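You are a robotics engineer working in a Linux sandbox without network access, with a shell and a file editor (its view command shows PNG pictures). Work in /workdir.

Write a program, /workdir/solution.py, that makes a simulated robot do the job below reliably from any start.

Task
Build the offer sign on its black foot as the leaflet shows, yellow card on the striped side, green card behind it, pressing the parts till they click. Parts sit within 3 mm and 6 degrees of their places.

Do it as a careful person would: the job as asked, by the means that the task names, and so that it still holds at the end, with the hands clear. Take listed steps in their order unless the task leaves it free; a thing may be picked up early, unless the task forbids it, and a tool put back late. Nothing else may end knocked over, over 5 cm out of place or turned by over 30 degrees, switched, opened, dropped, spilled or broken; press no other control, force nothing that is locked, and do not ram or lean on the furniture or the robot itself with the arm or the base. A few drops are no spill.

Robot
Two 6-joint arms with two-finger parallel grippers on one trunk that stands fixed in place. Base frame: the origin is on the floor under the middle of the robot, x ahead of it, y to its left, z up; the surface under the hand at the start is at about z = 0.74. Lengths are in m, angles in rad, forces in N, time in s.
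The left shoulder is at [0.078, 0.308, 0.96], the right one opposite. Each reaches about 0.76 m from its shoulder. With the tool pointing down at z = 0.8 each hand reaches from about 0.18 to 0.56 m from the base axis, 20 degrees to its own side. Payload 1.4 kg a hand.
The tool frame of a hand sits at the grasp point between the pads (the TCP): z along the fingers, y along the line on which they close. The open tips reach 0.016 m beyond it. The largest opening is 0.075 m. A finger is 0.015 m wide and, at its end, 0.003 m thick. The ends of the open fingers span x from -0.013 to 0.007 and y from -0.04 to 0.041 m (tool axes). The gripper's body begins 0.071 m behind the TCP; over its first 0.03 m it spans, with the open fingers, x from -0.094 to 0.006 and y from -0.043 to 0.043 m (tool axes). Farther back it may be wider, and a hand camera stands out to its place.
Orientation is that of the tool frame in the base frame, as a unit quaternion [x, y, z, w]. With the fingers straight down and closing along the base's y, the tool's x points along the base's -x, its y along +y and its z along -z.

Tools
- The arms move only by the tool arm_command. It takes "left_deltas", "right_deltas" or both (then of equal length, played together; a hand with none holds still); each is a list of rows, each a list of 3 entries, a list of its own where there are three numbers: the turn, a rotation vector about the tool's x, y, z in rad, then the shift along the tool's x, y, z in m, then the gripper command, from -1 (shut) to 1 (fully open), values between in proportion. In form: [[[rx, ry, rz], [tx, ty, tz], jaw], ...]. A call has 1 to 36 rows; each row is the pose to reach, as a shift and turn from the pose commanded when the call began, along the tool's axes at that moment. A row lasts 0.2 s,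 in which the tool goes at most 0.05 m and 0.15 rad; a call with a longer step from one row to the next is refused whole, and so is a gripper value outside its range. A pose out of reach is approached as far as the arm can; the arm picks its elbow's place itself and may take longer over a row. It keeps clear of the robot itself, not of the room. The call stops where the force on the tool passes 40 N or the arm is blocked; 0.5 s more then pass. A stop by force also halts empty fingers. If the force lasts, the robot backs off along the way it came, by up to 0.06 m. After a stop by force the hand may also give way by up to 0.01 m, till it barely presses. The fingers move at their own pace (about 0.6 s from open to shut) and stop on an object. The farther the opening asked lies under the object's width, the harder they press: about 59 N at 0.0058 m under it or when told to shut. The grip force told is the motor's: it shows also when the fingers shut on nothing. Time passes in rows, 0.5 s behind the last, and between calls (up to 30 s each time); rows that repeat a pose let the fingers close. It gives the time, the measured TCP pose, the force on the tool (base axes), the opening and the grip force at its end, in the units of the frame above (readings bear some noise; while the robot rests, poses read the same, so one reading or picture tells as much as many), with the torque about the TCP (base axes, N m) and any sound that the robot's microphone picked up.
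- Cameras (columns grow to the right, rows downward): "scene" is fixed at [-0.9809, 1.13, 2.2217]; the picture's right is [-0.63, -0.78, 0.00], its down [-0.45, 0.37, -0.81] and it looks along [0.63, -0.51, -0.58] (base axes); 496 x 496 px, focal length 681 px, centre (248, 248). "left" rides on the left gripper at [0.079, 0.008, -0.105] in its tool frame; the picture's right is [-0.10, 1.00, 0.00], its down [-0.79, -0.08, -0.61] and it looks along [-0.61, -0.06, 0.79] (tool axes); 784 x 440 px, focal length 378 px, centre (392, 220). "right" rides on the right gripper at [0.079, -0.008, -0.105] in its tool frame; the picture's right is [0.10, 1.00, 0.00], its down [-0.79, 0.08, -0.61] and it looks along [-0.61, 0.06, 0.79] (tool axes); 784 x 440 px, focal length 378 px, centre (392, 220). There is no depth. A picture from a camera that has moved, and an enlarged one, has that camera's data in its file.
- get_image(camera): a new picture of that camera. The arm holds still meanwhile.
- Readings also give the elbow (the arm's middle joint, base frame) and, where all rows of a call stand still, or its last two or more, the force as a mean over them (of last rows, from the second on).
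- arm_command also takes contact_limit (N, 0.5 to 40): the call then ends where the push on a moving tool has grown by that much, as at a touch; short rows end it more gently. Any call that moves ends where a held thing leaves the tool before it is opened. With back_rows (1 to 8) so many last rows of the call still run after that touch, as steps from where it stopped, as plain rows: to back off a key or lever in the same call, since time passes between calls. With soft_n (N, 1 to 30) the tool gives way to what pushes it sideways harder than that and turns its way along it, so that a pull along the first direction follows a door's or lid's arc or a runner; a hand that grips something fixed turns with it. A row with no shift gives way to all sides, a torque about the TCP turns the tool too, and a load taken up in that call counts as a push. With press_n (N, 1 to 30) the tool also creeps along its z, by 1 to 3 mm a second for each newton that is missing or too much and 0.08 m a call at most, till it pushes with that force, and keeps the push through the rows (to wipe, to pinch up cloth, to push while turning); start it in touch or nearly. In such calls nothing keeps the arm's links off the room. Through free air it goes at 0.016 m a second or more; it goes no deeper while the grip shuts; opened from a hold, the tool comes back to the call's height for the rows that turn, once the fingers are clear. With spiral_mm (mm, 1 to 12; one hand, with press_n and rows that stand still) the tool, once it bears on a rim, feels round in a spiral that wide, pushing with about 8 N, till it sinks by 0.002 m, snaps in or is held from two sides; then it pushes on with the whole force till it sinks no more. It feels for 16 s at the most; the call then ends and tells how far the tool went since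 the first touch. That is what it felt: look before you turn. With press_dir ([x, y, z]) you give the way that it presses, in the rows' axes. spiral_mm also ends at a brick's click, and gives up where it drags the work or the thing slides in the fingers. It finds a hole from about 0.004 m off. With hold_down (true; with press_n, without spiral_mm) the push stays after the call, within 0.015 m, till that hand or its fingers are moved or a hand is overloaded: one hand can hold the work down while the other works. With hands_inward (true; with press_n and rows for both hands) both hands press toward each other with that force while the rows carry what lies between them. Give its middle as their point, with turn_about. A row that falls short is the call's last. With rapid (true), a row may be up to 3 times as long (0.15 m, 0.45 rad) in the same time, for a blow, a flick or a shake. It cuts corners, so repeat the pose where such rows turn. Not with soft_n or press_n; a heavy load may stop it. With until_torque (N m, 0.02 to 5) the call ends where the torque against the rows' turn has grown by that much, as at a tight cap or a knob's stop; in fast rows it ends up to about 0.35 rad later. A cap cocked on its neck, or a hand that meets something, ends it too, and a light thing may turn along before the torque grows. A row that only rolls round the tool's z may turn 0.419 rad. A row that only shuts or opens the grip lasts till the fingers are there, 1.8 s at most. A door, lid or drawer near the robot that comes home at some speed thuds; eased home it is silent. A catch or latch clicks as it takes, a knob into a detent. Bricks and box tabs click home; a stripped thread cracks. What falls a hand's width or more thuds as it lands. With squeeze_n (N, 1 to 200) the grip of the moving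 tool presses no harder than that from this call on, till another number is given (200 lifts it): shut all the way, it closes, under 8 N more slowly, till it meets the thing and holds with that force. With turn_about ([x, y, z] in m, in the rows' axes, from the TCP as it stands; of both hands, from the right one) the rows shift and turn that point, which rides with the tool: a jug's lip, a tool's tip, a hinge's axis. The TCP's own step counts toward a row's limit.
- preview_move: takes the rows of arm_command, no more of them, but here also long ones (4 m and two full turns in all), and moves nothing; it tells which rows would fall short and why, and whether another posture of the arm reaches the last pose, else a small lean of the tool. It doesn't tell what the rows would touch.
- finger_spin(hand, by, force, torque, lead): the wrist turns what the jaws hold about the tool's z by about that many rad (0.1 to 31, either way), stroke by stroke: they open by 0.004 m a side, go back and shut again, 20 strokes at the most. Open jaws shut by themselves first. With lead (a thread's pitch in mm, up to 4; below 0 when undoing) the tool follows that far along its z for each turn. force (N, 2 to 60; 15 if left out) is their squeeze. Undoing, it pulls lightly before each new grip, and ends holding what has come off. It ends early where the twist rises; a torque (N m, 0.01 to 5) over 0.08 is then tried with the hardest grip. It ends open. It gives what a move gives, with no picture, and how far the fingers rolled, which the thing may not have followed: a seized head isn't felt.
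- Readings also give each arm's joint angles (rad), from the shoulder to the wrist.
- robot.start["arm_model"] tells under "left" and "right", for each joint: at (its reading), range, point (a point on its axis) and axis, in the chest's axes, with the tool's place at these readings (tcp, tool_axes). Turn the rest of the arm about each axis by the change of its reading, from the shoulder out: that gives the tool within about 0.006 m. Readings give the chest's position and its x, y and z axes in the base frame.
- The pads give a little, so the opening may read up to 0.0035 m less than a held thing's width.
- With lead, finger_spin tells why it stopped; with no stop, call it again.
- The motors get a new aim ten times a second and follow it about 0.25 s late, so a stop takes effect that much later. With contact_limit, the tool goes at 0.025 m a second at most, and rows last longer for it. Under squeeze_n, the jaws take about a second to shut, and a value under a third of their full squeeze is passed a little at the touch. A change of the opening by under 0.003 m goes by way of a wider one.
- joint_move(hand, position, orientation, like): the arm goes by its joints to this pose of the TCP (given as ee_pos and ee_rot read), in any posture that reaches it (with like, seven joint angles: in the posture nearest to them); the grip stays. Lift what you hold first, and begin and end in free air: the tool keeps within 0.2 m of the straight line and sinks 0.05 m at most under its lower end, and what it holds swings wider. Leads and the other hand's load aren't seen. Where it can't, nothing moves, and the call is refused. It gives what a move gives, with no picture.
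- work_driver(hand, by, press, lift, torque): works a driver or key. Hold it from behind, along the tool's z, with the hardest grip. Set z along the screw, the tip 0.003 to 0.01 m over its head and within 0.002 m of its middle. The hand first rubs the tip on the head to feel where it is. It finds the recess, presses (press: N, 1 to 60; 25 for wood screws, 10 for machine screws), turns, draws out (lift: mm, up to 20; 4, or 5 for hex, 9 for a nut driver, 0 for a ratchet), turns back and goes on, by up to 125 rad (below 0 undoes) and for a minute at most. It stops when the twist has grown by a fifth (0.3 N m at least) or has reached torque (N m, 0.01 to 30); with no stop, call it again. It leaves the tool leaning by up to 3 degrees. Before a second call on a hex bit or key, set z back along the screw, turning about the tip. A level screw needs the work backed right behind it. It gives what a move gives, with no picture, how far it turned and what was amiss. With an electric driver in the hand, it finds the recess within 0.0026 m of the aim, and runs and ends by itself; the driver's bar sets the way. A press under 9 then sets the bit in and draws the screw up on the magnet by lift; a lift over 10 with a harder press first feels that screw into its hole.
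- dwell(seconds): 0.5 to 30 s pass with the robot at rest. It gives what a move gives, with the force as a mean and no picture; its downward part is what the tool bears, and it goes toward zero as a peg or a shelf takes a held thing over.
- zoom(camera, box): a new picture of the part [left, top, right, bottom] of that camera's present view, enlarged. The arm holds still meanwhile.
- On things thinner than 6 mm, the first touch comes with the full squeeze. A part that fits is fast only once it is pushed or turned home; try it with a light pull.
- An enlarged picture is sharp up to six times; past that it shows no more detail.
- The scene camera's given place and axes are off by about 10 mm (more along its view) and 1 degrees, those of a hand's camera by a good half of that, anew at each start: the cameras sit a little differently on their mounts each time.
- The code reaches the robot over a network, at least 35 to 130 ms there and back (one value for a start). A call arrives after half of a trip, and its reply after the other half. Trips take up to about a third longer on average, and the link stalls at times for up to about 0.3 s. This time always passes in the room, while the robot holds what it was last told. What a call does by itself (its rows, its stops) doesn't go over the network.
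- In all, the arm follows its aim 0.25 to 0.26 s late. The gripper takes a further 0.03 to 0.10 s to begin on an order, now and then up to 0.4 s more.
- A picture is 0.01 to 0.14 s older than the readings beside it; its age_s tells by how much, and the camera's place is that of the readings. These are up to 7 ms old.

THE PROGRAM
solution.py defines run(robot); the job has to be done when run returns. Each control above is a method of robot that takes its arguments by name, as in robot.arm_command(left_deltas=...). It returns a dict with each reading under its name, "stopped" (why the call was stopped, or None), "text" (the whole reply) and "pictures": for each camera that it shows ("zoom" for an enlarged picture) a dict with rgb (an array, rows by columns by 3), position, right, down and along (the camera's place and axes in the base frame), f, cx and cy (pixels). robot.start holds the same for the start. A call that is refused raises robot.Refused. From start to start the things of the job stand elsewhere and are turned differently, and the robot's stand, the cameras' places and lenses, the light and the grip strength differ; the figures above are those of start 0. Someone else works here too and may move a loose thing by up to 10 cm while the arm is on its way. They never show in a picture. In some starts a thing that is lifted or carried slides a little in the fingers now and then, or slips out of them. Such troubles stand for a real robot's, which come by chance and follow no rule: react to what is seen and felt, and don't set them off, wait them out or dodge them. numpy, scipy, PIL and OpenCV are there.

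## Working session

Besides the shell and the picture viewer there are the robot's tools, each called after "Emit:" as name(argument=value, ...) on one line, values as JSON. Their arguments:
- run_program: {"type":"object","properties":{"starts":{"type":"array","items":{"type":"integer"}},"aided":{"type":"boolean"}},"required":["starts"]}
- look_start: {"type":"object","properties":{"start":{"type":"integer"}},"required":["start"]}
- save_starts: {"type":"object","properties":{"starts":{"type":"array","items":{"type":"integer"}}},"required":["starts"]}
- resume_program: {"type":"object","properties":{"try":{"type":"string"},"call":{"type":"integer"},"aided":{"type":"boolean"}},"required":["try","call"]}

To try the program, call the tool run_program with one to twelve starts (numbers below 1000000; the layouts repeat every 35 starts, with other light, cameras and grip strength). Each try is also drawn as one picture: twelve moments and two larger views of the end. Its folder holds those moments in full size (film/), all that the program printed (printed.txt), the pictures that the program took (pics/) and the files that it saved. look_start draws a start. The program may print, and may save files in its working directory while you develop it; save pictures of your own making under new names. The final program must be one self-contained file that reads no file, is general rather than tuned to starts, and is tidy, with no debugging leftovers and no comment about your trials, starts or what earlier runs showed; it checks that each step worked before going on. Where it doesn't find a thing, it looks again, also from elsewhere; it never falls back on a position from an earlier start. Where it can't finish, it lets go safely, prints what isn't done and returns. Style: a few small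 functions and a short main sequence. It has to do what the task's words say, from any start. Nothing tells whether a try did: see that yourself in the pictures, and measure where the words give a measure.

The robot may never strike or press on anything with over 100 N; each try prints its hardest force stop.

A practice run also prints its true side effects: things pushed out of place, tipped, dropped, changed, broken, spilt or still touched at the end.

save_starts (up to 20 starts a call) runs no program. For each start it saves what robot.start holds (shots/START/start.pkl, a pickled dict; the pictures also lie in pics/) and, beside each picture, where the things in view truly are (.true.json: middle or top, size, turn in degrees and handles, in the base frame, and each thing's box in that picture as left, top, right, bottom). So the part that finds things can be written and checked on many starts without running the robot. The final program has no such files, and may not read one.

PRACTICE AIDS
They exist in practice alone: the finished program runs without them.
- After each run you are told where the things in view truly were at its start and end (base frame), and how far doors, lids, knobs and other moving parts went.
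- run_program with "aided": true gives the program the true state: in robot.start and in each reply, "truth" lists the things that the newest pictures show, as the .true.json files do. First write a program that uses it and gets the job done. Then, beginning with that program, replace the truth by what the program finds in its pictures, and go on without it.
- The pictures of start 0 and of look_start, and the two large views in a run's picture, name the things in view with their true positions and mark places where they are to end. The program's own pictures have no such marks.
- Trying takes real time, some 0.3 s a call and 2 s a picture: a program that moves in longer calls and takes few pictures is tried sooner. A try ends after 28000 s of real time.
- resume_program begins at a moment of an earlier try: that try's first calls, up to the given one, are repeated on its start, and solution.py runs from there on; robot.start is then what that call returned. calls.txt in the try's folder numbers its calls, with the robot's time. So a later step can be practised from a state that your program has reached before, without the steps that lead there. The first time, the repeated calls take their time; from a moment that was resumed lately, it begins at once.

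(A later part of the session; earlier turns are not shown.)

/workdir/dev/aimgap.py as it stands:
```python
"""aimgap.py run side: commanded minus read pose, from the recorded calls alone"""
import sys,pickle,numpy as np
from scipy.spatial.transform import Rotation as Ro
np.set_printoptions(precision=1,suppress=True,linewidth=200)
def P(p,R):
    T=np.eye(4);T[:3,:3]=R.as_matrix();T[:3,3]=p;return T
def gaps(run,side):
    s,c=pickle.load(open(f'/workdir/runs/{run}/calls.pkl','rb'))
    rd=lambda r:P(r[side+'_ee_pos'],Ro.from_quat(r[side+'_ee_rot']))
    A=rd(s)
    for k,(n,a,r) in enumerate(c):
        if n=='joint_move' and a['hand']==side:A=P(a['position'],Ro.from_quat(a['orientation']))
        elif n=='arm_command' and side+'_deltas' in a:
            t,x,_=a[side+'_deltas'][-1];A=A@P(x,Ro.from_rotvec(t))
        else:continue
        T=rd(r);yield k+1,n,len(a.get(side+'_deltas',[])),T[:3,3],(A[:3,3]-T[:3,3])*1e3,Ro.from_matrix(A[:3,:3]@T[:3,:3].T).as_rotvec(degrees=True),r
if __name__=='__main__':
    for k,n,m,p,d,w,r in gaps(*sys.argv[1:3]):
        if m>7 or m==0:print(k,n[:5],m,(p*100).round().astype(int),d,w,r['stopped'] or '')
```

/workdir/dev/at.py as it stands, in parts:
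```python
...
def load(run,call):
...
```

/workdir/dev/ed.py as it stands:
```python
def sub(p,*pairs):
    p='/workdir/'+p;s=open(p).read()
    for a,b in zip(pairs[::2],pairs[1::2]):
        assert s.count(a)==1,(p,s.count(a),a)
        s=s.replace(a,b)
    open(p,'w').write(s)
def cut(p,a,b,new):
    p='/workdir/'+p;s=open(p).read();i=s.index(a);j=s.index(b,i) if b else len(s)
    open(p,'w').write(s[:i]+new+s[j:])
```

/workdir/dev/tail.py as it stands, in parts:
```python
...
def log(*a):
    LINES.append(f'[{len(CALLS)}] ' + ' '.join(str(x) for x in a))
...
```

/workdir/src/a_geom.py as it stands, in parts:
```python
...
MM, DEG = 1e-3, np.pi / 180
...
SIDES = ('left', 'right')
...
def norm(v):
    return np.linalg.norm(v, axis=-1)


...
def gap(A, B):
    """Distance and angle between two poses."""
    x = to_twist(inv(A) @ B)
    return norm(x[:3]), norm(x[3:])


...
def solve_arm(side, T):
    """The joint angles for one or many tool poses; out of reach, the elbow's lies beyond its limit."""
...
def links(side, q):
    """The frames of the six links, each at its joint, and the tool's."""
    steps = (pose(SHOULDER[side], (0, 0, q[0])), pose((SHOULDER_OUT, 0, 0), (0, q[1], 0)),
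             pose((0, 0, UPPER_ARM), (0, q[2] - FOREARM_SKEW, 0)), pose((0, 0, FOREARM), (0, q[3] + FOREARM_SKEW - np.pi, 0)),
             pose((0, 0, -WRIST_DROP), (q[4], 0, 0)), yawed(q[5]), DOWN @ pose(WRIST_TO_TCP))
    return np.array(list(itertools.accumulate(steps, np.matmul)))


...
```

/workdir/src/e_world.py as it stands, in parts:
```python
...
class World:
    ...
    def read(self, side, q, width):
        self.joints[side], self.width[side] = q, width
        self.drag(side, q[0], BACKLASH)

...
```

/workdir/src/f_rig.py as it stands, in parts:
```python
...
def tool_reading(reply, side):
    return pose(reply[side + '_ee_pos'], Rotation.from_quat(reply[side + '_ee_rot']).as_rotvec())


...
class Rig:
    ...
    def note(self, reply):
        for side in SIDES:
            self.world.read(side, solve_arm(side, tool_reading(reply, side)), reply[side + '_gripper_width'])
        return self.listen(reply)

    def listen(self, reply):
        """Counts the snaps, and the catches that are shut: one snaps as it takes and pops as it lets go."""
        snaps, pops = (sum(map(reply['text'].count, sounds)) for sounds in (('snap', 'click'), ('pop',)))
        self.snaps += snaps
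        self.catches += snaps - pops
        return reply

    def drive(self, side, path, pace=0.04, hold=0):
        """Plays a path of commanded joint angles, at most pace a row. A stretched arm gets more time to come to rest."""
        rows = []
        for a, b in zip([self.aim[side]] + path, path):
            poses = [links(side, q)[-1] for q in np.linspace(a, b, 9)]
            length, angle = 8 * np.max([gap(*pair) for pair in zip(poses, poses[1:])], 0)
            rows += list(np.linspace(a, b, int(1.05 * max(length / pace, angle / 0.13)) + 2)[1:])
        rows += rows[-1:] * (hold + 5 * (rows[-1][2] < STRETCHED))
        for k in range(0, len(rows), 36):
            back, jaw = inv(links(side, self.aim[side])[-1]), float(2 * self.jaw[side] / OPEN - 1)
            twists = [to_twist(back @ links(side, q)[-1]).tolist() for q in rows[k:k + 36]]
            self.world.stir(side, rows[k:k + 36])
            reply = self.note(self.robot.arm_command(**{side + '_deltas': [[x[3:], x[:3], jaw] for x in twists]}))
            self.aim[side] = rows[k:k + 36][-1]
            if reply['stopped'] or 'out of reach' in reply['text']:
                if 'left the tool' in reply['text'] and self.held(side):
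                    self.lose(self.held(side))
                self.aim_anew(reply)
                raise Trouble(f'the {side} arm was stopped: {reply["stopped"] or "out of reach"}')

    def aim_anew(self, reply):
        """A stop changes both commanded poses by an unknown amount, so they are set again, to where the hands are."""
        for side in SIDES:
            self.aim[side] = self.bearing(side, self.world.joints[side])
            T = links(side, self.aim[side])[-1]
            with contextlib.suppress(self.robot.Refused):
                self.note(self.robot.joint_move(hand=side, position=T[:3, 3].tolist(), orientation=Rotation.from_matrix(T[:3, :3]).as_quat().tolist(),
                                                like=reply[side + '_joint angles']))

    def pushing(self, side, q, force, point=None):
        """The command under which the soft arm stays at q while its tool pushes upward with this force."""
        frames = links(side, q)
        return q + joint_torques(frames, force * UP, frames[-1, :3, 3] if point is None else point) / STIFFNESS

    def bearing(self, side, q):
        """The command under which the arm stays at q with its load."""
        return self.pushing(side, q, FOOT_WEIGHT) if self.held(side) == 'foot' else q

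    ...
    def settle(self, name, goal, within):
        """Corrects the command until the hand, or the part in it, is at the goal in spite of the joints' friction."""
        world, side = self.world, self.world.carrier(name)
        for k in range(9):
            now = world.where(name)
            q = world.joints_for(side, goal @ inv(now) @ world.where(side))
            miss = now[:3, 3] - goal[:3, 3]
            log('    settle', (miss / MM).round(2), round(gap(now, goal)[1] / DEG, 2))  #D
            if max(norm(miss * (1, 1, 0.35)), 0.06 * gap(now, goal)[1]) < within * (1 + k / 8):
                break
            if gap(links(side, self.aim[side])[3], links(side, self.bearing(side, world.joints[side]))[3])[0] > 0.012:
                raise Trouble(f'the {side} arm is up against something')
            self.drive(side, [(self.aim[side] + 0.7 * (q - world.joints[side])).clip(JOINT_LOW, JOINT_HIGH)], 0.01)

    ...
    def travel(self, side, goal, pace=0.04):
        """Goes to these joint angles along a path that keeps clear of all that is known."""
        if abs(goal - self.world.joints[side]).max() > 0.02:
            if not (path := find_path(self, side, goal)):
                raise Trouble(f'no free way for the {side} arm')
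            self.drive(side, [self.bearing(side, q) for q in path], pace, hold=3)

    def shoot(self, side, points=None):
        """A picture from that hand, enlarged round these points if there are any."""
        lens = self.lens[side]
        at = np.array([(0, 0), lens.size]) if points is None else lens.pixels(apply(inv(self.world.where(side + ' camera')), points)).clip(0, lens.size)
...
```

```bash
cd /workdir && PYTHONPATH=dev:$PYTHONPATH python3 - <<'E'
import pickle,numpy as np,glob,os
from aimgap import *
A=[]
for d in sorted(glob.glob('runs/05[1-4]_*')):
    run=os.path.basename(d)
    s,c=pickle.load(open(d+'/calls.pkl','rb'))
    for side in ('left','right'):
        for k,n,m,p,dd,w,r in gaps(run,side):
            if n!='arm_command' or r['stopped']:continue
            rows=c[k-1][1][side+'_deltas']
            if m>5 and rows[-1]==rows[-4] and np.linalg.norm(rows[-1][1])>0.01:
                wd=r[side+'_gripper_width'];f=r[side+'_contact_force'][2]
                A.append((run,side,k,np.linalg.norm(dd),np.linalg.norm(w),f,wd))
a=np.array([x[3:] for x in A])
light=abs(a[:,2])<5
print(len(a),light.sum(),np.percentile(a[light,0],[50,90,99,99.9]),np.percentile(a[light,1],[50,90,99,99.9]))
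for x in A:
    if abs(x[5])<5 and (x[3]>7 or x[4]>1.0) and x[0]!='054_start120':print(x[:3],np.round(x[3:],2))
E
```

```text
2521 2488 [ 2.   3.8  8.2 13.2] [0.4 0.6 1.6 2.4]
('051_start20', 'left', 125) [ 6.8  1.4 -0.8  0. ]
('051_start20', 'left', 165) [6.9 1.  0.4 0. ]
('051_start26', 'right', 181) [8.2 0.8 0.6 0. ]
('051_start26', 'right', 260) [8.9 0.7 1.  0. ]
('051_start55', 'left', 127) [7.4 0.9 0.3 0. ]
('051_start55', 'left', 207) [7.1 0.8 0.4 0. ]
('051_start64', 'right', 129) [ 9.5  0.9 -0.9  0. ]
('051_start65', 'left', 144) [6.8 1.5 0.  0. ]
('052_start71', 'left', 141) [ 4.3  1.1 -1.   0. ]
('052_start75', 'left', 315) [ 7.4  0.8 -0.8  0.1]
('053_start90', 'left', 293) [7.4 1.  0.1 0. ]
('053_start92', 'left', 118) [ 4.6  1.1 -0.3  0. ]
('053_start95', 'left', 250) [ 7.3  1.3 -0.7  0. ]
('053_start95', 'right', 151) [ 8.   1.3 -0.9  0. ]
('053_start97', 'left', 213) [3.6 1.1 0.6 0. ]
('053_start97', 'right', 84) [11.   1.6 -1.   0. ]
('054_start101', 'right', 123) [ 4.5  1.2 -0.8  0. ]
('054_start83', 'right', 125) [ 7.2  0.8 -1.7  0. ]
('054_start94', 'left', 161) [5.7 1.1 0.3 0. ]
('054_start94', 'right', 200) [ 6.   1.2 -0.6  0. ]
('054_start96', 'right', 167) [ 8.2  1.4 -0.6  0. ]
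('054_start99', 'right', 141) [ 7.7  0.6 -0.2  0. ]
```

```bash
cd /workdir && for r in "051_start20 left" "051_start65 left" "053_start97 right" "051_start64 right"; do echo $r; python3 dev/aimgap.py $r | awk '$1>70' | head -22; done 2>&1 | cut -c1-90
```

```text
051_start20 left
74 arm_c 21 [ 25  44 103] [-1.3 -0.4 -0.2] [-0.2  0.1 -0.1] 
90 arm_c 20 [42 -2 98] [-0.2 -2.  -1. ] [-0.2  0.1 -0.3] 
114 arm_c 11 [56 22 92] [-0.7  0.1 -2.1] [ 0.1  0.1 -0. ] 
125 arm_c 26 [ 36 -19  94] [ 1.8 -1.3  6.5] [-1.1 -0.9  0.3] 
133 arm_c 10 [ 37 -19  94] [ 0.8 -2.1 -0.1] [-0.6 -0.2 -0.1] 
134 arm_c 11 [ 36 -19  94] [-0.  -2.2  1.4] [-0.6 -0.3 -0.1] 
135 arm_c 11 [ 36 -19  94] [ 0.3 -2.3  3. ] [-0.8 -0.5 -0.1] 
138 arm_c 12 [ 36 -19  94] [ 0.7 -2.8  3.3] [-1.  -0.3  0.2] 
139 arm_c 11 [ 37 -19  94] [ 1.2 -2.2  3.3] [-0.8 -0.4  0.1] 
142 arm_c 14 [ 37 -19  93] [ 0.9 -2.4  3.8] [-0.8 -0.4 -0. ] 
144 arm_c 21 [ 36 -19  93] [-14.8  22.  -38.7] [7.  4.8 0. ] 
145 arm_c 9 [ 36 -19  93] [-0.4  1.  -2.1] [ 0.2  0.1 -0.1] 
153 arm_c 21 [46 17 88] [-1.2 -0.3 -2. ] [-0.3  0.6 -0.2] 
165 arm_c 32 [ 38 -22 103] [0.2 0.1 6.9] [-0.8 -0.5  0.1] 
170 arm_c 9 [ 39 -21 101] [ 0.4 -0.1  2.7] [-0.3 -0.3 -0. ] 
171 arm_c 12 [ 39 -22 102] [-0.5 -0.3  0.2] [-0.3 -0.2 -0.1] 
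174 arm_c 15 [ 39 -22 101] [-0.6 -0.1  1.6] [-0.2 -0.2  0.1] 
183 arm_c 19 [ 38 -22  94] [-10.   16.7 -37.6] [5.9 3.8 0.2] 
184 arm_c 8 [ 38 -22  94] [-0.5  0.2 -2.2] [0.2 0.2 0. ] 
192 arm_c 21 [51 16 88] [-0.3 -1.  -1.3] [-0.3  0.5 -0.1] 
207 arm_c 31 [ 39 -24 103] [ 0.9 -0.3  4.6] [-0.8 -0.3  0.4] 
213 arm_c 11 [ 39 -23 102] [-0.1 -0.2 -2.2] [0.1 0.2 0. ] 
051_start65 left
77 arm_c 20 [ 25  44 103] [-1.5  0.2  0.6] [ 0.  0. -0.] 
85 arm_c 13 [ 27  14 104] [ 0.4 -0.1 -1.7] [ 0.1 -0.1  0.2] 
90 arm_c 13 [ 25  44 103] [-1.7 -1.6 -0.6] [-0.1  0.   0.2] 
105 arm_c 21 [36 -4 95] [-3.4  0.  -1.9] [-0.   0.2  0.2] 
131 arm_c 17 [50 -4 91] [-1.6  0.2 -2.8] [0.5 0.2 0.2] 
144 arm_c 21 [ 34 -16  94] [-0.3 -2.4  6.3] [-1.1 -0.9 -0.5] 
151 arm_c 8 [ 34 -16  94] [-0.1 -1.1  1.8] [-0.3 -0.4 -0.1] 
152 arm_c 11 [ 34 -16  94] [ 0.1 -1.3  1.9] [-0.4 -0.6 -0.2] 
153 arm_c 11 [ 34 -16  94] [ 0.8 -1.5  3.3] [-0.4 -0.7 -0.3] 
154 arm_c 11 [ 34 -16  94] [ 0.7 -0.7  0.9] [-0.3 -0.6 -0.1] 
157 arm_c 14 [ 34 -16  93] [ 2.2 -0.   2.4] [-0.4 -0.6 -0. ] 
159 arm_c 17 [ 34 -16  92] [-12.8  17.9 -29.8] [5.3 4.4 0.9] 
166 arm_c 29 [ 25  44 103] [-1.2 -0.1 -1.3] [ 0.1 -0.  -0. ] 
181 arm_c 20 [ 37  -1 106] [-0.2  0.6  0.3] [ 0.1  0.1 -0.3] 
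207 arm_c 20 [ 25  44 103] [-2.  -0.3 -0.6] [-0.  -0.   0.2] 
224 arm_c 20 [ 40   0 106] [-0.1 -2.3 -1.3] [0.  0.2 0. ] 
249 arm_c 20 [ 25  44 103] [-2.   1.3 -0.5] [ 0.1 -0.  -0. ] 
263 arm_c 21 [ 37  -4 103] [ 1.4 -1.6 -0.3] [-0.3 -0.1  0.1] 
281 arm_c 21 [ 25  44 103] [-0.9 -0.1 -0.4] [ 0.2 -0.   0.1] 
295 arm_c 18 [ 40   1 106] [ 1.5 -0.4 -0. ] [ 0.1  0.3 -0.2] 
315 arm_c 18 [ 25  44 103] [-3.1 -0.1 -0. ] [0.4 0.  0.1] 
053_start97 right
71 arm_c 19 [ 35 -15  83] [ 0.6 -0.5 -2.8] [-0.4  0.1 -0.2] 
84 arm_c 29 [ 44  -1 114] [-1.8 -1.9 10.6] [ 0.9 -1.3  0. ] 
100 arm_c 19 [ 25 -44 103] [ 0.7 -3.1  1.1] [0.2 0.1 0.2] 
103 arm_c 22 [ 15 -14  91] [ 4.7  2.4 -0.3] [ 0.1 -0.2  0.2] 
127 arm_c 16 [36 18 82] [ 2.3 -1.4 -1.6] [0.1 0.2 0.3] 
138 arm_c 18 [ 36 -11  88] [0.7 1.3 1. ] [ 0.3 -0.3  0.3] 
144 arm_c 12 [ 36 -10  85] [-0.3 -0.3 -2.1] [-0.   0.3 -0. ] 
145 arm_c 10 [ 36 -10  85] [-0.8 -0.2 -2.4] [-0.   0.3  0.1] 
148 arm_c 15 [ 36 -11  84] [-0.4  0.2 -2.3] [ 0.2  0.2 -0.3] 
162 arm_c 18 [ 25 -44 103] [ 0.3 -0.4  0.1] [-0.1 -0.1  0.2] 
179 arm_c 13 [ 27 -14 104] [1.  0.3 1.3] [-0.3  0.1 -0.2] 
200 arm_c 14 [ 25 -44 103] [-2.8  0.1 -0.6] [ 0.4  0.2 -0. ] 
215 arm_c 11 [ 31 -22  94] [-1.5 -0.  -2.3] [0.3 0.2 0. ] 
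248 arm_c 11 [ 25 -44 103] [1.  1.  4.1] [ 0.1  0.1 -0.2] 
266 arm_c 36 [ 18 -10 100] [-0.   2.5  1.5] [ 0.2 -0.   0.1] 
294 arm_c 22 [ 25 -44 103] [-1.   1.2 -1.6] [0.2 0.  0.1] 
308 arm_c 36 [ 24 -10 109] [-1.6 -1.9 -1.9] [-0.1  0.1 -0.1] 
309 arm_c 8 [ 23 -10 101] [-0.6 -1.4 -1.6] [-0.3  0.3 -0. ] 
335 arm_c 18 [31  8 82] [ 1.3  0.7 -1.4] [-0.1 -0.   0.1] 
347 arm_c 27 [ 36 -10  97] [ 0.3 -0.9 -0.3] [-0.1 -0.1  0.3] 
353 arm_c 8 [ 36 -11  96] [-0.1 -0.2 -1.3] [ 0.3  0.2 -0.2] 
356 arm_c 14 [ 36 -11  95] [-0.3 -0.2 -0.8] [ 0.2  0.2 -0. ] 
051_start64 right
71 arm_c 14 [ 28 -10  78] [1.3 1.3 2.1] [ 0.3 -0.  -0.1] 
80 arm_c 29 [ 28 -10  81] [1.6 0.6 0.8] [-0.1 -0.3 -0.3] 
91 arm_c 19 [ 49 -16  88] [-0.2 -1.  -3.4] [0.  0.3 0. ] 
97 arm_c 12 [ 49 -16  86] [-0.8 -1.3 -3.4] [-0.   0.2 -0.1] 
98 arm_c 10 [ 49 -16  85] [ 0.9 -0.4 -1.6] [ 0.  -0.1 -0.2] 
99 arm_c 11 [ 49 -16  85] [ 0.6 -0.3 -2.9] [ 0.1  0.1 -0.1] 
102 arm_c 15 [ 49 -16  85] [ 0.6 -1.  -3. ] [-0.1  0.1 -0.2] 
118 arm_c 33 [51  4 85] [ 2.   0.3 -0.8] [ 0.2 -0.1 -0.2] 
120 arm_c 12 [51  4 82] [ 0.6 -1.9 -4.5] [ 0.1  0.5 -0.3] 
129 arm_c 11 [51  4 81] [3.8 1.  8.6] [ 0.4 -0.8 -0.1] 
132 arm_c 23 [ 49 -16  89] [ 1.3 -1.   2.3] [-0.  -0.8 -0.1] 
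138 arm_c 8 [ 50 -16  88] [ 0.6  0.1 -1.1] [ 0.2 -0.2  0. ] 
141 arm_c 10 [ 50 -16  88] [ 1.2 -1.3 -0.8] [ 0.  -0.1 -0. ] 
144 arm_c 11 [ 50 -16  88] [ 0.7 -1.4 -2.4] [-0.1 -0.2 -0. ] 
147 arm_c 14 [ 50 -16  87] [ 0.8 -0.7 -1.3] [-0.1 -0.1 -0.1] 
149 arm_c 9 [ 50 -16  86] [ -9.3  -3.7 -16.1] [-1.   2.8  0.1] 
158 arm_c 17 [40  6 88] [-0.  -1.3 -1.4] [-0.1  0.2  0.2] 
172 arm_c 23 [ 49 -16 102] [-0.  -0.5  3. ] [ 0.1 -0.5 -0.3] 
177 arm_c 9 [ 49 -15 100] [-0.1  0.3  1.1] [ 0.  -0.3  0.1] 
180 arm_c 11 [ 49 -15 100] [ 0.5 -0.2  1.7] [ 0.1 -0.5  0.2] 
183 arm_c 11 [ 49 -15 100] [ 0.4 -1.5  0.3] [-0.2 -0.1 -0.1] 
186 arm_c 17 [ 49 -16 101] [ 1.1 -1.1  1. ] [ 0.2 -0.2  0. ] 
```

```bash
cd /workdir && PYTHONPATH=dev:$PYTHONPATH python3 - <<'E'
import pickle,numpy as np,glob,os
from scipy.spatial.transform import Rotation as Ro
G={};exec(open('src/a_geom.py').read(),G)
def P(p,R):
    T=np.eye(4);T[:3,:3]=R.as_matrix();T[:3,3]=p;return T
out=[]
for d in sorted(glob.glob('runs/05[1-4]_*')):
    run=os.path.basename(d)
    s,c=pickle.load(open(d+'/calls.pkl','rb'))
    for side in ('left','right'):
        rd=lambda r:P(r[side+'_ee_pos'],Ro.from_quat(r[side+'_ee_rot']))
        A=rd(s)
        for k,(n,a,r) in enumerate(c):
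            if n=='joint_move' and a['hand']==side:A=P(a['position'],Ro.from_quat(a['orientation']));continue
            elif n=='arm_command' and side+'_deltas' in a:
                rows=a[side+'_deltas'];t,x,_=rows[-1];A=A@P(x,Ro.from_rotvec(t))
            else:continue
            if r['stopped'] or not(len(rows)>5 and rows[-1]==rows[-4] and np.linalg.norm(rows[-1][1])>0.01):continue
            qa,q=G['solve_arm'](side,A),G['solve_arm'](side,rd(r))
            f=r[side+'_contact_force'][2]
            if f<-5:
                fr=G['links'](side,q);q=q+G['joint_torques'](fr,8.5*G['UP'],fr[-1,:3,3])/G['STIFFNESS']
            out.append((run,side,k+1,1e3*G['gap'](G['links'](side,qa)[3],G['links'](side,q)[3])[0],np.degrees(G['gap'](G['links'](side,qa)[-1],G['links'](side,q)[-1])[1]),qa[2],f))
a=np.array([o[3:] for o in out if o[0]!='054_start120'])
for nm,m in (('light bent',(a[:,3]>-5)&(a[:,2]>.75)),('light str',(a[:,3]>-5)&(a[:,2]<=.75)),('heavy',a[:,3]<=-5)):
    print(nm,m.sum(),np.percentile(a[m,0],[50,90,99,100]),np.percentile(a[m,1],[50,90,99,100]))
for o in out:
    if o[3]>5.5 or o[4]>1.2:print(o[:3],np.round(o[3:],2))
E
```

```text
light bent 2360 [2.04693759 3.57620824 5.34915313 9.76834618] [0.35363894 0.57454009 0.92835513 1.5915765 ]
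light str 39 [2.77036443 5.19601612 7.51995584 7.95016721] [0.31344442 0.72002335 0.90788967 0.9456271 ]
heavy 33 [1.59259368 7.51152953 9.8794163  9.97980668] [0.77520585 1.76621583 1.93834815 1.94412778]
('051_start20', 'left', 125) [ 4.63  1.42  1.03 -0.8 ]
('051_start20', 'right', 28) [ 9.98  1.94  0.74 -9.5 ]
('051_start20', 'right', 31) [ 1.48  1.58  2.39 -8.9 ]
('051_start21', 'right', 30) [ 0.69  1.71  2.28 -8.4 ]
('051_start26', 'right', 181) [6.89 0.79 0.8  0.6 ]
('051_start26', 'right', 260) [9.77 0.69 1.06 1.  ]
('051_start50', 'left', 33) [  6.01   0.87   1.65 -10.4 ]
('051_start55', 'right', 31) [ 1.19  1.47  2.53 -9.1 ]
('051_start56', 'right', 32) [ 2.76  1.53  2.39 -9.2 ]
('051_start59', 'right', 35) [ 7.17  1.58  1.1  -9.6 ]
('051_start64', 'right', 129) [ 7.95  0.95  0.7  -0.9 ]
('051_start65', 'left', 144) [5.32 1.51 1.14 0.  ]
('051_start67', 'right', 30) [  5.75   0.55   1.48 -10.9 ]
('052_start72', 'left', 317) [6.24 0.34 1.72 0.7 ]
('052_start78', 'right', 238) [ 5.5   0.81  1.17 -0.2 ]
('052_start82', 'right', 163) [6.31 0.23 1.35 0.7 ]
('053_start88', 'right', 66) [  9.67   1.82   0.72 -10.  ]
('053_start88', 'right', 96) [ 0.75  1.71  1.9  -9.5 ]
('053_start90', 'right', 28) [ 9.23  1.78  0.72 -9.  ]
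('053_start90', 'right', 31) [ 1.59  1.55  2.38 -9.2 ]
('053_start92', 'left', 100) [ 5.61  0.42  1.6  -0.6 ]
('053_start92', 'right', 32) [ 7.6   1.08  1.37 -9.1 ]
('053_start95', 'left', 250) [ 5.69  1.29  1.07 -0.7 ]
('053_start95', 'right', 151) [ 2.28  1.34  2.31 -0.9 ]
('053_start97', 'left', 164) [ 5.79  0.49  0.97 -0.6 ]
('053_start97', 'right', 84) [ 4.84  1.59  2.18 -1.  ]
('054_start100', 'right', 122) [ 6.18  0.59  0.95 -0.1 ]
('054_start101', 'right', 123) [ 3.13  1.2   1.92 -0.8 ]
('054_start102', 'right', 19) [5.76 0.4  1.46 0.4 ]
('054_start103', 'right', 56) [ 5.84  1.93  1.97 -9.4 ]
('054_start120', 'left', 244) [9.82 2.48 2.45 1.  ]
('054_start120', 'left', 281) [17.19  1.77  1.72 -0.9 ]
('054_start120', 'left', 284) [12.8   1.93  1.76 -0.6 ]
('054_start120', 'left', 309) [15.44  1.56  1.72 -0.2 ]
('054_start120', 'left', 329) [12.45  1.58  1.82 -0.4 ]
('054_start120', 'left', 354) [7.76 1.64 1.39 0.2 ]
('054_start120', 'left', 372) [16.74  2.36  1.11  0.6 ]
('054_start120', 'left', 385) [16.81  1.92  1.6   0.1 ]
('054_start120', 'left', 388) [15.54  1.91  1.72  0.2 ]
('054_start120', 'left', 389) [14.97  2.32  1.12  1.1 ]
('054_start120', 'left', 401) [15.59  1.7   1.6  -0.4 ]
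('054_start120', 'left', 404) [15.61  2.2   1.72  1.  ]
('054_start120', 'left', 405) [14.35  2.11  1.13  0.7 ]
('054_start120', 'left', 417) [15.74  1.74  1.6   0.4 ]
('054_start120', 'left', 420) [14.19  1.61  1.72  1.  ]
('054_start120', 'left', 421) [17.35  2.52  1.13  0.9 ]
('054_start120', 'left', 433) [13.    1.63  1.6  -0.6 ]
('054_start120', 'left', 436) [16.4   1.86  1.72  0.3 ]
('054_start120', 'left', 437) [16.16  2.26  1.12 -0.6 ]
('054_start120', 'left', 449) [15.17  1.69  1.6   0.3 ]
('054_start120', 'left', 452) [15.48  1.97  1.72 -0.2 ]
('054_start120', 'left', 453) [16.58  2.16  1.13 -0.1 ]
('054_start120', 'left', 465) [13.17  1.76  1.6   0.5 ]
('054_start120', 'left', 468) [16.25  1.93  1.72 -0.1 ]
('054_start120', 'left', 469) [15.65  2.    1.13  1.1 ]
('054_start120', 'left', 476) [15.85  2.52  0.56 -2.1 ]
('054_start83', 'left', 267) [ 6.77  0.37  1.6  -0.9 ]
('054_start83', 'left', 285) [5.65 0.16 1.65 0.1 ]
('054_start83', 'right', 125) [ 6.12  0.85  0.74 -1.7 ]
('054_start96', 'right', 167) [ 7.09  1.42  1.25 -0.6 ]
('054_start99', 'right', 141) [ 6.82  0.59  0.74 -0.2 ]
```

```bash
cd /workdir && cp -r src dev/old/src_c10 && PYTHONPATH=dev:$PYTHONPATH python3 - <<'E'
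from ed import *
sub('src/f_rig.py',
"""            self.world.read(side, solve_arm(side, tool_reading(reply, side)), reply[side + '_gripper_width'])
        return self.listen(reply)
""",
"""            self.world.read(side, solve_arm(side, tool_reading(reply, side)), reply[side + '_gripper_width'])
        self.postures = {side: reply[side + '_joint angles'] for side in SIDES}
        return self.listen(reply)
""",
"""                self.aim_anew(reply)
""",
"""                for hand in SIDES:
                    self.aim_anew(hand)
""")
cut('src/f_rig.py','    def aim_anew(self, reply):','    def pushing(self',
'''    def aim_anew(self, side):
        """Commands the pose that the hand has: at a stop, or to keep clear of itself, the robot changes the command by an unknown amount."""
        self.aim[side] = self.bearing(side, self.world.joints[side])
        T = links(side, self.aim[side])[-1]
        turn = Rotation.from_matrix(T[:3, :3]).as_quat()
        with contextlib.suppress(self.robot.Refused):
            self.note(self.robot.joint_move(hand=side, position=T[:3, 3].tolist(), orientation=turn.tolist(), like=self.postures[side]))

    def lag(self, side):
        """How far the wrist is from where its command should bring it."""
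        return gap(links(side, self.aim[side])[3], links(side, self.bearing(side, self.world.joints[side]))[3])[0]

''')
sub('src/f_rig.py',
"""            if gap(links(side, self.aim[side])[3], links(side, self.bearing(side, world.joints[side]))[3])[0] > 0.012:
""",
"""            if self.lag(side) > 0.012:
""",
"""            self.drive(side, [self.bearing(side, q) for q in path], pace, hold=3)
""",
"""            self.drive(side, [self.bearing(side, q) for q in path], pace, hold=3)
            if self.lag(side) > 0.009:
                log('NOTE aimed anew', side, round(self.lag(side) / MM, 1))  #D
                self.aim_anew(side)
""")
E
cat dev/ed.py; sed -n 55,85p src/f_rig.py; cat src/h_plan.py
```

```text
def sub(p,*pairs):
    p='/workdir/'+p;s=open(p).read()
    for a,b in zip(pairs[::2],pairs[1::2]):
        assert s.count(a)==1,(p,s.count(a),a)
        s=s.replace(a,b)
    open(p,'w').write(s)
def cut(p,a,b,new):
    p='/workdir/'+p;s=open(p).read();i=s.index(a);j=s.index(b,i) if b else len(s)
    open(p,'w').write(s[:i]+new+s[j:])
            rows += list(np.linspace(a, b, int(1.05 * max(length / pace, angle / 0.13)) + 2)[1:])
        rows += rows[-1:] * (hold + 5 * (rows[-1][2] < STRETCHED))
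        for k in range(0, len(rows), 36):
            back, jaw = inv(links(side, self.aim[side])[-1]), float(2 * self.jaw[side] / OPEN - 1)
            twists = [to_twist(back @ links(side, q)[-1]).tolist() for q in rows[k:k + 36]]
            self.world.stir(side, rows[k:k + 36])
            reply = self.note(self.robot.arm_command(**{side + '_deltas': [[x[3:], x[:3], jaw] for x in twists]}))
            self.aim[side] = rows[k:k + 36][-1]
            if reply['stopped'] or 'out of reach' in reply['text']:
                if 'left the tool' in reply['text'] and self.held(side):
                    self.lose(self.held(side))
                for hand in SIDES:
                    self.aim_anew(hand)
                raise Trouble(f'the {side} arm was stopped: {reply["stopped"] or "out of reach"}')

    def aim_anew(self, side):
        """Commands the pose that the hand has: at a stop, or to keep clear of itself, the robot changes the command by an unknown amount."""
        self.aim[side] = self.bearing(side, self.world.joints[side])
        T = links(side, self.aim[side])[-1]
        turn = Rotation.from_matrix(T[:3, :3]).as_quat()
        with contextlib.suppress(self.robot.Refused):
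            self.note(self.robot.joint_move(hand=side, position=T[:3, 3].tolist(), orientation=turn.tolist(), like=self.postures[side]))

    def lag(self, side):
        """How far the wrist is from where its command should bring it."""
        return gap(links(side, self.aim[side])[3], links(side, self.bearing(side, self.world.joints[side]))[3])[0]

    def pushing(self, side, q, force, point=None):
        """The command under which the soft arm stays at q while its tool pushes upward with this force."""
        frames = links(side, q)
        return q + joint_torques(frames, force * UP, frames[-1, :3, 3] if point is None else point) / STIFFNESS
# ---------------------------------------------------------------- planning

JAW_ROOM = 0.022
ARM_ROOM = 0.015
WAY_IN = 0.055
# goal, turn: where the part can be set in this grip, if anywhere, and in which symmetric turn; axial: the hand comes along its fingers.
Grasp = collections.namedtuple('Grasp', 'cost name side grip width turn goal axial', defaults=(None, None, None, np.eye(4), None, False))


def shortened(path, is_free):
    for k in range(len(path) - 1, 0, -1):
        if k == 1 or is_free([path[0], path[k]]):
            return path[:1] + shortened(path[k:], is_free)
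    return path


def explore(trees, is_free):
    """Grows two trees of branches, one from each end, by random steps of the joints; gives the way on which they meet, or None."""
    random = np.random.default_rng(0)
    for k in range(900):
        own, other = trees[k % 2], trees[1 - k % 2]
        branch = own[random.integers(len(own))]
        q = branch[-1] + random.normal(0, 0.2, 6)
        if room(q) > 0.1 and is_free([branch[-1], q]):
            own.append(branch + [q])
            link = min(other, key=lambda branch: norm(branch[-1] - q))
            if is_free([q, link[-1]]):
                return shortened(link + own[-1][::-1] if k % 2 else own[-1] + link[::-1], is_free)


def find_path(rig, side, goal):
    """Joint angles to pass on the way to the goal, or None. Near its ends the path may come as close to things as they do."""
    world = rig.world
    start, scene = world.joints[side], world.scene()
    load = {name: inv(world.where(side)) @ scene.pop(name) for name in list(scene) if world.carrier(name) == side}
    things, robot = placed(scene) + rig.obstacles(), world.arm(OTHER[side])

    def probe(q):
        bodies = world.arm(side, q)
        tool = bodies[2][1]
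        bodies += placed({name: tool @ T for name, T in load.items()})
        return min(clearance(bodies, things), clearance(bodies, robot, 0.04) - ARM_ROOM), tool

    def is_free(path, slack):
        for a, b in zip(path, path[1:]):
            for q in np.linspace(a, b, int(abs(b - a) @ (30, 30, 20, 16, 14, 7)) + 3)[1:]:
                free, tool = probe(q)
                if room(q) < -0.1 or free + slack < min([0.02] + [least - 0.002 + 0.2 * gap(tool, end)[0] for least, end in ends]):
                    return False
        return True

    def lifted(height):
        return [world.joints_for(side, raised(T, max(0.0, height - T[2, 3]))).clip(JOINT_LOW + 0.05, JOINT_HIGH - 0.05) for _, T in ends]
    ends = [probe(start), probe(goal)]
    lifts = [lifted(z) for z in np.arange(min(T[2, 3] for _, T in ends) + 0.03, 1.16, 0.03)]
    paths = [[start, *via, goal] for via in [[]] + lifts + [[a, HOME[side], b] for a, b in lifts[::2]]]
    for slack in (0.0005, 0.003, 0.006) if ends[1][0] > -0.012 else ():
        fits = functools.partial(is_free, slack=slack)
        path = next(filter(fits, paths), None)
        if not path and slack > 0.001:
            path = explore([[[q]] + [[q, lift[k]] for lift in lifts[::2] if fits([q, lift[k]])] for k, q in enumerate((start, goal))], fits)
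        if path:
            log('  path', side, slack, len(path) - 1, any(path is p for p in paths))  #D
            return path[1:]


def strain(world, side, tools):
    """How awkward these tool poses are for the arm's joints; infinite out of reach."""
    q = world.joints_for(side, tools)
    cost = 2 * np.exp(-room(q).clip(0) / 0.15) + (q[..., 4] / (55 * DEG)) ** 2 + 8 * np.exp(-((q[..., 2] - FOREARM_SKEW) / 0.3) ** 2)
    return np.where(room(q) > 0.04, cost, np.inf)


def posture_cost(world, side, tools, lift):
    """The strain at these tool poses and over them; a tool that leans a little forward is best."""
    lean = np.arctan2(-tools[..., 2, 0], -tools[..., 2, 2])
    return ((lean - 25 * DEG) / (35 * DEG)) ** 2 + 40 * tools[..., 2, 1] ** 2 + strain(world, side, tools) + strain(world, side, raised(tools, lift))


def crowding_cost(rig, side, tool, width, bodies):
    """How near the arm comes to things with its tool there; infinite if it touches."""
    world = rig.world
    arm = world.arm(side, world.joints_for(side, tool), width)
    fingers, rest = clearance(arm[:2], bodies), clearance(arm[2:], bodies + rig.room) - 0.002
    if min(fingers, rest, clearance(arm[:2], rig.room) + 0.5 * MM) < 0.8 * MM:
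        return np.inf
    guarded = [world.arm(side, world.joints_for(side, raised(tool, z)), OPEN, as_read=True) for z in (0, 0.04) if tool[0, 3] < 0.33]
    trunk = min([clearance(arm[:3], rig.room[1:2]) for arm in guarded], default=0.03) - 0.005
    return 4 * np.exp(-fingers / 0.003) + 4 * np.exp(-rest / 0.006) + 4 * np.exp(-trunk / 0.005) if trunk > 0 else np.inf


def pick_costs(rig, scene, name, side, grips, costs):
    """The costs of these grips where the part lies now, with more for crowded ones and for those that were tried before."""
    for grasp in rig.tried:
        if (grasp.name, grasp.side) == (name, side):
            costs = costs + 1.5 * (np.sum(grips.poses[:, :3, :3] * grasp.grip[:3, :3], (1, 2)) > 2.96)
    for k in np.flatnonzero(costs < 30):
        costs[k] += crowding_cost(rig, side, scene[name] @ grips.poses[k], min(OPEN, grips.widths[k] + JAW_ROOM), placed(scene))
    return np.where(costs < 30, costs, np.inf)


def grip_costs(rig, scene, name):
    """For each hand, the cost of taking the part from above in each grip that can set it."""
    grips = PARTS[name].grips
    return {side: pick_costs(rig, scene, name, side, grips, grips.costs + posture_cost(rig.world, side, scene[name] @ grips.poses, 0.03)) for side in SIDES}


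def place_costs(rig, name, side, goals):
    """The cost of each symmetric turn and grip at these goals, by reach alone. A stretched arm is too unsteady for a tight fit."""
    part = PARTS[name]
    tools = (goals[..., None, :, :] @ part.turns)[..., None, :, :] @ part.grips.poses
    stretch = (1.1 - rig.world.joints_for(side, raised(tools, part.entry))[..., 2]).clip(0)
    return posture_cost(rig.world, side, tools, max(0.03, part.clear + 0.015)) + 8 * stretch * (MM / part.play) ** 3


def plan_grasp(rig, scene, name, goal, picks=None):
    """The cheapest way to take a part from where it stands to a goal; its cost is infinite if there is none."""
    part, bodies, best = PARTS[name], placed(scene | {name: goal}), Grasp(np.inf, name)
    for side, costs in (picks or grip_costs(rig, scene, name)).items():
        costs = costs + place_costs(rig, name, side, goal)
        for turn, k in zip(*np.unravel_index(np.argsort(costs, None), costs.shape)):
            if costs[turn, k] >= best.cost:
                break
            grip, width = part.grips.poses[k], part.grips.widths[k]
            cost = costs[turn, k] + crowding_cost(rig, side, raised(goal, part.short) @ part.turns[turn] @ grip, width + 0.012, bodies)
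            if cost < best.cost:
                best = Grasp(cost, name, side, grip, width, part.turns[turn], goal)
    return best


def plan_regrasp(rig, name):
    """The cheapest way to hold a part where it sits."""
    grips, picks = PARTS[name].grips, grip_costs(rig, rig.world.scene(), name)
    side = min(SIDES, key=lambda side: picks[side].min())
    k = np.argmin(picks[side])
    return Grasp(picks[side][k], name, side, grips.poses[k], grips.widths[k])


def seat_on(foot, name):
    part = PARTS[name]
    return foot if name == 'foot' else seat_on(foot, part.mate) @ part.seat


def free_spots(rig, scene, name):
    """Upright poses on the bare table with room round the part, and how crowded each is."""
    shape, others = SHAPES[name], placed({other: T for other, T in scene.items() if other != name})
    x, y = np.mgrid[0.15:0.7:0.005, -0.45:0.45:0.005]
    cells = np.stack([x, y, np.full_like(x, TABLE)], -1)
    points = cells.reshape(-1, 3)
    bare = cv2.medianBlur(open_table(rig, points).reshape(x.shape).astype(np.uint8), 5)
    free = cv2.distanceTransform(np.pad(bare, 1), cv2.DIST_L2, 3)[1:-1, 1:-1] * 0.005 + 0.01
    for other, T in others:
        hull = cv2.convexHull(np.round((apply(T, other.corners)[:, 1::-1] - cells[0, 0, 1::-1]) / 0.005).astype(np.int32))
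        free = np.minimum(free, cv2.distanceTransform(cv2.fillConvexPoly(np.ones_like(bare), hull, 0), cv2.DIST_L2, 3) * 0.005)
    spots = np.array([yawed(yaw * DEG, cell) for cell in cells[20:80:3, 30:150:3].reshape(-1, 3) for yaw in range(0, 360, 15)])
    (x0, y0, _), (x1, y1, _) = shape.corners.min(0), shape.corners.max(0)
    cover = np.array([(a, b, 0, 1) for a in np.linspace(x0, x1, 7) for b in np.linspace(y0, y1, 5)])
    at = np.round(((spots @ cover.T)[:, :2] - cells[0, 0, :2, None]) / 0.005).astype(int)
    least = free[at[:, 0].clip(0, x.shape[0] - 1), at[:, 1].clip(0, x.shape[1] - 1)].min(1)
    return spots[least > 0.022], 8 * np.exp(-least[least > 0.022] / 0.02)


def in_the_way(scene, name, goal):
    """Whether something stands in the straight, low way of the part to the goal."""
    start, others = raised(scene[name], 0.02), placed({other: T for other, T in scene.items() if other != name})
    step = to_twist(inv(scene[name]) @ goal)
    return clearance([(SHAPES[name], start @ from_twist(step * share)) for share in np.linspace(0.1, 0.9, 9)], others) < 0.015


def plan_foot(rig):
    """A move of the foot to where all parts are easiest to set, or None if it may as well stay."""
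    scene = rig.world.scene()
    picks = {name: grip_costs(rig, scene, name) for name in PARTS}
    spots, costs = free_spots(rig, scene, 'foot')
    costs += 8 * norm(spots[:, :2, 3] - scene['foot'][:2, 3]) + 15 * norm(spots[:, :2, 3] - (0.4, 0))
    shortlist = np.argsort(costs)[:1200]
    spots, costs = spots[shortlist], costs[shortlist]
    rough = costs.copy()
    for name in PARTS:
        by_hand = [(picks[name][side] + place_costs(rig, name, side, seat_on(spots, name))).min((1, 2)) for side in SIDES]
        rough += np.minimum(np.min(by_hand, 0), 200 if name == 'foot' else 25)

    def building_cost(foot):
        now, total = scene | {'foot': foot}, 0.0
        for name in STEPS:
            total += min(plan_grasp(rig, now, name, seat_on(foot, name)).cost, 25 if name in BEACONS else 60)
            now[name] = seat_on(foot, name)
            if name == 'frame':
                total += min(plan_grasp(rig, now, name, now[name]).cost, 60)
        return total
    best = (building_cost(scene['foot']) + 15 * norm(scene['foot'][:2, 3] - (0.4, 0)) - 3, None)
    log('  foot stays', round(best[0], 1))  #D
    for _ in range(min(6, len(spots))):
        k = np.argmin(rough)
        move = plan_grasp(rig, scene, 'foot', spots[k], picks['foot'])
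        total = costs[k] + move.cost + building_cost(spots[k]) + 12 * in_the_way(scene, 'foot', spots[k])
        log('  foot to', spots[k][:2, 3].round(3), round(np.arctan2(spots[k][1, 0], spots[k][0, 0]) / DEG), round(rough[k], 1), round(total, 1))  #D
        best = min(best, (total, move), key=lambda item: item[0])
        rough[(norm(spots[:, :3, 3] - spots[k, :3, 3]) < 0.04) & (spots[:, :3, 0] @ spots[k, :3, 0] > 0.9)] = np.inf
    return best[1]


def plan_shift(rig, name, seat):
    """A move of the part to a spot on the table from which it can be taken and set in one grip, or None."""
    scene, grips = rig.world.scene(), PARTS[name].grips
    picks, (spots, costs) = grip_costs(rig, scene, name), free_spots(rig, scene, name)
    shortlist = np.argsort(costs + 15 * norm(spots[:, :2, 3] - (0.4, 0)))[:1200]
    spots, costs, best = spots[shortlist], costs[shortlist], (40, None)
    there = [(picks[side] + place_costs(rig, name, side, spots)).min((1, 2)) for side in SIDES]
    onward = [(grips.costs + posture_cost(rig.world, side, spots[:, None] @ grips.poses, 0.03) + place_costs(rig, name, side, seat).min(0)).min(1) for side in SIDES]
    for k in np.argsort(costs + np.min(there, 0) + np.min(onward, 0))[:36:3]:
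        move = plan_grasp(rig, scene, name, spots[k], picks)
        if costs[k] + move.cost < best[0]:
            best = min(best, (costs[k] + move.cost + 2 * plan_grasp(rig, scene | {name: spots[k]}, name, seat).cost, move), key=lambda item: item[0])
    log('NOTE shift', round(best[0], 1), best[1] and best[1].goal[:2, 3].round(3))  #D
    return best[1]


def plan_meeting(rig, giver, seat):
    """Where the part in the giver's grasp is best handed over, and the other hand's grasp: one that can set it, if there is any."""
    world, name, part, side = rig.world, giver.name, PARTS[giver.name], OTHER[giver.side]
    random, scene = np.random.default_rng(len(rig.tried)), placed(world.scene(name))
    places = np.tile(np.eye(4), (12000, 1, 1))
    places[:, :3, :3] = Rotation.from_quat(random.normal(size=(len(places), 4))).as_matrix()
    places[:, :3, 3] = random.uniform((0.3, -0.2, 0.88), (0.52, 0.2, 1.15), (len(places), 3))
    places = places @ inv(giver.grip)
    giving = sum(strain(world, giver.side, drawn_back(places @ giver.grip, way)) for way in (0, WAY_IN))
    places, giving = places[giving < 6], giving[giving < 6]
    setting = part.grips.costs + place_costs(rig, name, side, seat)
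    options = [Grasp(setting[turn, k], name, side, part.grips.poses[k], part.grips.widths[k], part.turns[turn], seat, True)
               for k, turn in enumerate(setting.argmin(0)) if setting[turn, k] < 25]
    options += [Grasp(30 + cost, name, side, grip, width, axial=True) for grip, width, cost in zip(*vars(part.pinches).values())][::3]
    best = (np.inf, None, None)
    for taker in sorted(options, key=lambda grasp: grasp.cost):
        if taker.cost + 2 > best[0]:
            break
        costs = taker.cost + giving + sum(strain(world, side, drawn_back(places @ taker.grip, way)) for way in (0, WAY_IN))
        if taker.goal is not None:
            costs += crowding_cost(rig, side, raised(seat, part.short) @ taker.turn @ taker.grip, taker.width + 0.012, scene + placed({name: seat}))
        for k in np.argsort(costs)[:6]:
            if costs[k] < best[0]:
                best = min(best, (costs[k] + meeting_cost(rig, places[k], (giver, taker), scene), places[k], taker), key=lambda item: item[0])
    return best


def meeting_cost(rig, place, grasps, scene):
    """How near two arms that hold a part at this place come to each other and to things, also as either draws back."""
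    world, cost, part = rig.world, 0.0, placed({grasps[0].name: place})
    for ways in ((0, 0), (0, WAY_IN), (WAY_IN, 0)):
        stances = [(grasp.side, world.joints_for(grasp.side, drawn_back(place @ grasp.grip, way)), min(OPEN, grasp.width + JAW_ROOM)) for grasp, way in zip(grasps, ways)]
        first, second = (world.arm(*stance) for stance in stances)
        read = [world.arm(*stance, as_read=True) for stance in stances]
        least = min(clearance(first, second), clearance(*read), clearance(first + second + part, scene + rig.room) - 0.01,
                    clearance(read[0][:4] + read[1][:4], rig.room[1:2]) - 0.005, clearance(second[2:], part), 10 * clearance(second[:2], part))
        if least < 0.006:
            return np.inf
        cost += 6 * np.exp(-least / 0.008)
    return cost


def plan_pinch(rig, name, seat):
    """A way to pick the part up however it lies, such that the other hand can take it over."""
    world, scene, found = rig.world, rig.world.scene(), []
    grips = PARTS[name].pinches + PARTS[name].grips
    rises = (scene[name] @ grips.poses)[:, 2]
    lowest = rises[:, 3] + 0.016 * rises[:, 2] - 0.005 * abs(rises[:, 0]) - np.minimum(OPEN, grips.widths + JAW_ROOM) / 2 * abs(rises[:, 1])
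    short = (TABLE + 1.8 * MM - lowest).clip(0) / np.maximum(-rises[:, 2], 0.3)
    grips.poses[:, :3, 3] -= short[:, None] * grips.poses[:, :3, 2]
    for side in SIDES:
        costs = grips.costs + np.where(short < 0.014, 400 * short, np.inf) + sum(strain(world, side, drawn_back(scene[name] @ grips.poses, way)) for way in (0, 0.03))
        costs = pick_costs(rig, scene, name, side, grips, costs)
        for k in np.argsort(costs)[:6]:
            if costs[k] < np.inf:
                grasp = Grasp(costs[k], name, side, grips.poses[k], grips.widths[k], axial=True)
                found.append((costs[k] + plan_meeting(rig, grasp, seat)[0], grasp))
                log('  pinch', side, k // 72, k % 72, round(costs[k], 1), round(found[-1][0], 1))  #D
                if found[-1][0] < costs[k] + 20:
                    break
    cost, grasp = min(found, key=lambda item: item[0], default=(np.inf, Grasp(np.inf, name)))
    return grasp._replace(cost=cost)


def plan_drag(rig, name):
    """A hand, and the stroke in which its shut fingertips drag the part clear of things and into easy reach; None if there is none."""
    world, shape, T = rig.world, SHAPES[name], rig.world.where(name)
    others, grounded = placed(world.scene(name)), raised(T, TABLE + 0.005 - apply(T, shape.corners)[:, 2].min())
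    ways, tips, best = [], [], (np.inf, None)
    for aside in (-0.02, 0.02) if name == 'rail' else (0,):
        plumb = apply(T, shape.core + (aside, 0, 0)) + np.outer(np.linspace(0.05, 0, 100), UP)
        tips.append(plumb[np.argmax(shape.distance(apply(inv(T), plumb)) < 0)])
    for angle, length in itertools.product(np.arange(24) * 15 * DEG, (0.04, 0.07, 0.1)):
        way = apply(yawed(angle), (length, 0, 0))
        if open_table(rig, ((apply(T, shape.corners) + 1.2 * way) * (1, 1, 0) + TABLE * UP)).all():
            squeeze = clearance([(shape, pose(way * share + 3 * MM * UP) @ T) for share in (0.3, 0.6, 1)], others, 0.0)
            ways.append((8 * np.exp(-clearance([(shape, pose(way) @ grounded)], others) / 0.02) - 8000 * squeeze + 30 * norm((T[:3, 3] + way)[:2] - (0.36, 0)), way))
    ways.sort(key=lambda item: item[0])
    for tip, (cost, way), side, yaw, tilt in itertools.product(tips, ways[:8], SIDES, range(-160, 180, 20), (0, 20, 35, 48)):
        stroke = np.array([drawn_back(pointing(tip + way * share, yaw * DEG, tilt * DEG), 0.016) for share in (0, 0.5, 1)])
        if (cost := cost + strain(world, side, stroke).sum()) < best[0]:
            best = min(best, (cost + sum(crowding_cost(rig, side, tool, 0.0, others) for tool in stroke), (side, stroke)), key=lambda item: item[0])
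    log('NOTE drag', round(best[0], 1), best[1] and (best[1][0], best[1][1][::2, :3, 3].round(3).tolist(), best[1][1][0, :3, 2].round(2)))  #D
    return best[1]


def plan_watch(rig, side, points, across):
    """Joint angles from which that hand's camera sees these points well, across that direction."""
    world, target = rig.world, points.mean(0)
    mount, scene = world.local[side + ' camera'], placed(world.scene())
    others = world.arm(OTHER[side])
    views = []
    for yaw, dip, off, distance in itertools.product(range(-180, 180, 12), (18, 27, 36), (21, 42), (0.27, 0.32, 0.38, 0.45)):
        T = pointing((0, 0, 0), yaw * DEG, (90 - dip - off) * DEG)
        sight = apply(T, (-np.sin(off * DEG), 0, np.cos(off * DEG)))
        T[:3, 3] = target - distance * sight - apply(T, mount[:3, 3])
        cost = 8 * distance + abs(dip - 24) / 20 + 4 * (unit(sight[:2]) @ unit(across[:2])) ** 2
        views.append((cost, T))
    costs, tools = (np.array(column) for column in zip(*views))
    q = world.joints_for(side, tools)
    costs += np.where(room(q) > 0.08, 0.4 * norm(q - HOME[side]) + 2 * (q[:, 2] < STRETCHED), np.inf)
    best = (np.inf, HOME[side])
    for k in np.argsort(costs):
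        if costs[k] >= best[0]:
            break
        arm = world.arm(side, q[k], OPEN)
        if clearance(arm, others, 0.05) > 0.045 and clearance(arm, scene + rig.room) > 0.028:
            eye = apply(arm[2][1], mount[:3, 3])
            cost = costs[k] + 8 * hidden(points + 0.015 * unit(eye - points), eye, arm[:3] + others + scene, 1 * MM).mean()
            if cost < best[0] and find_path(rig, side, q[k]):
                best = (cost, q[k])
    return best[1]
```

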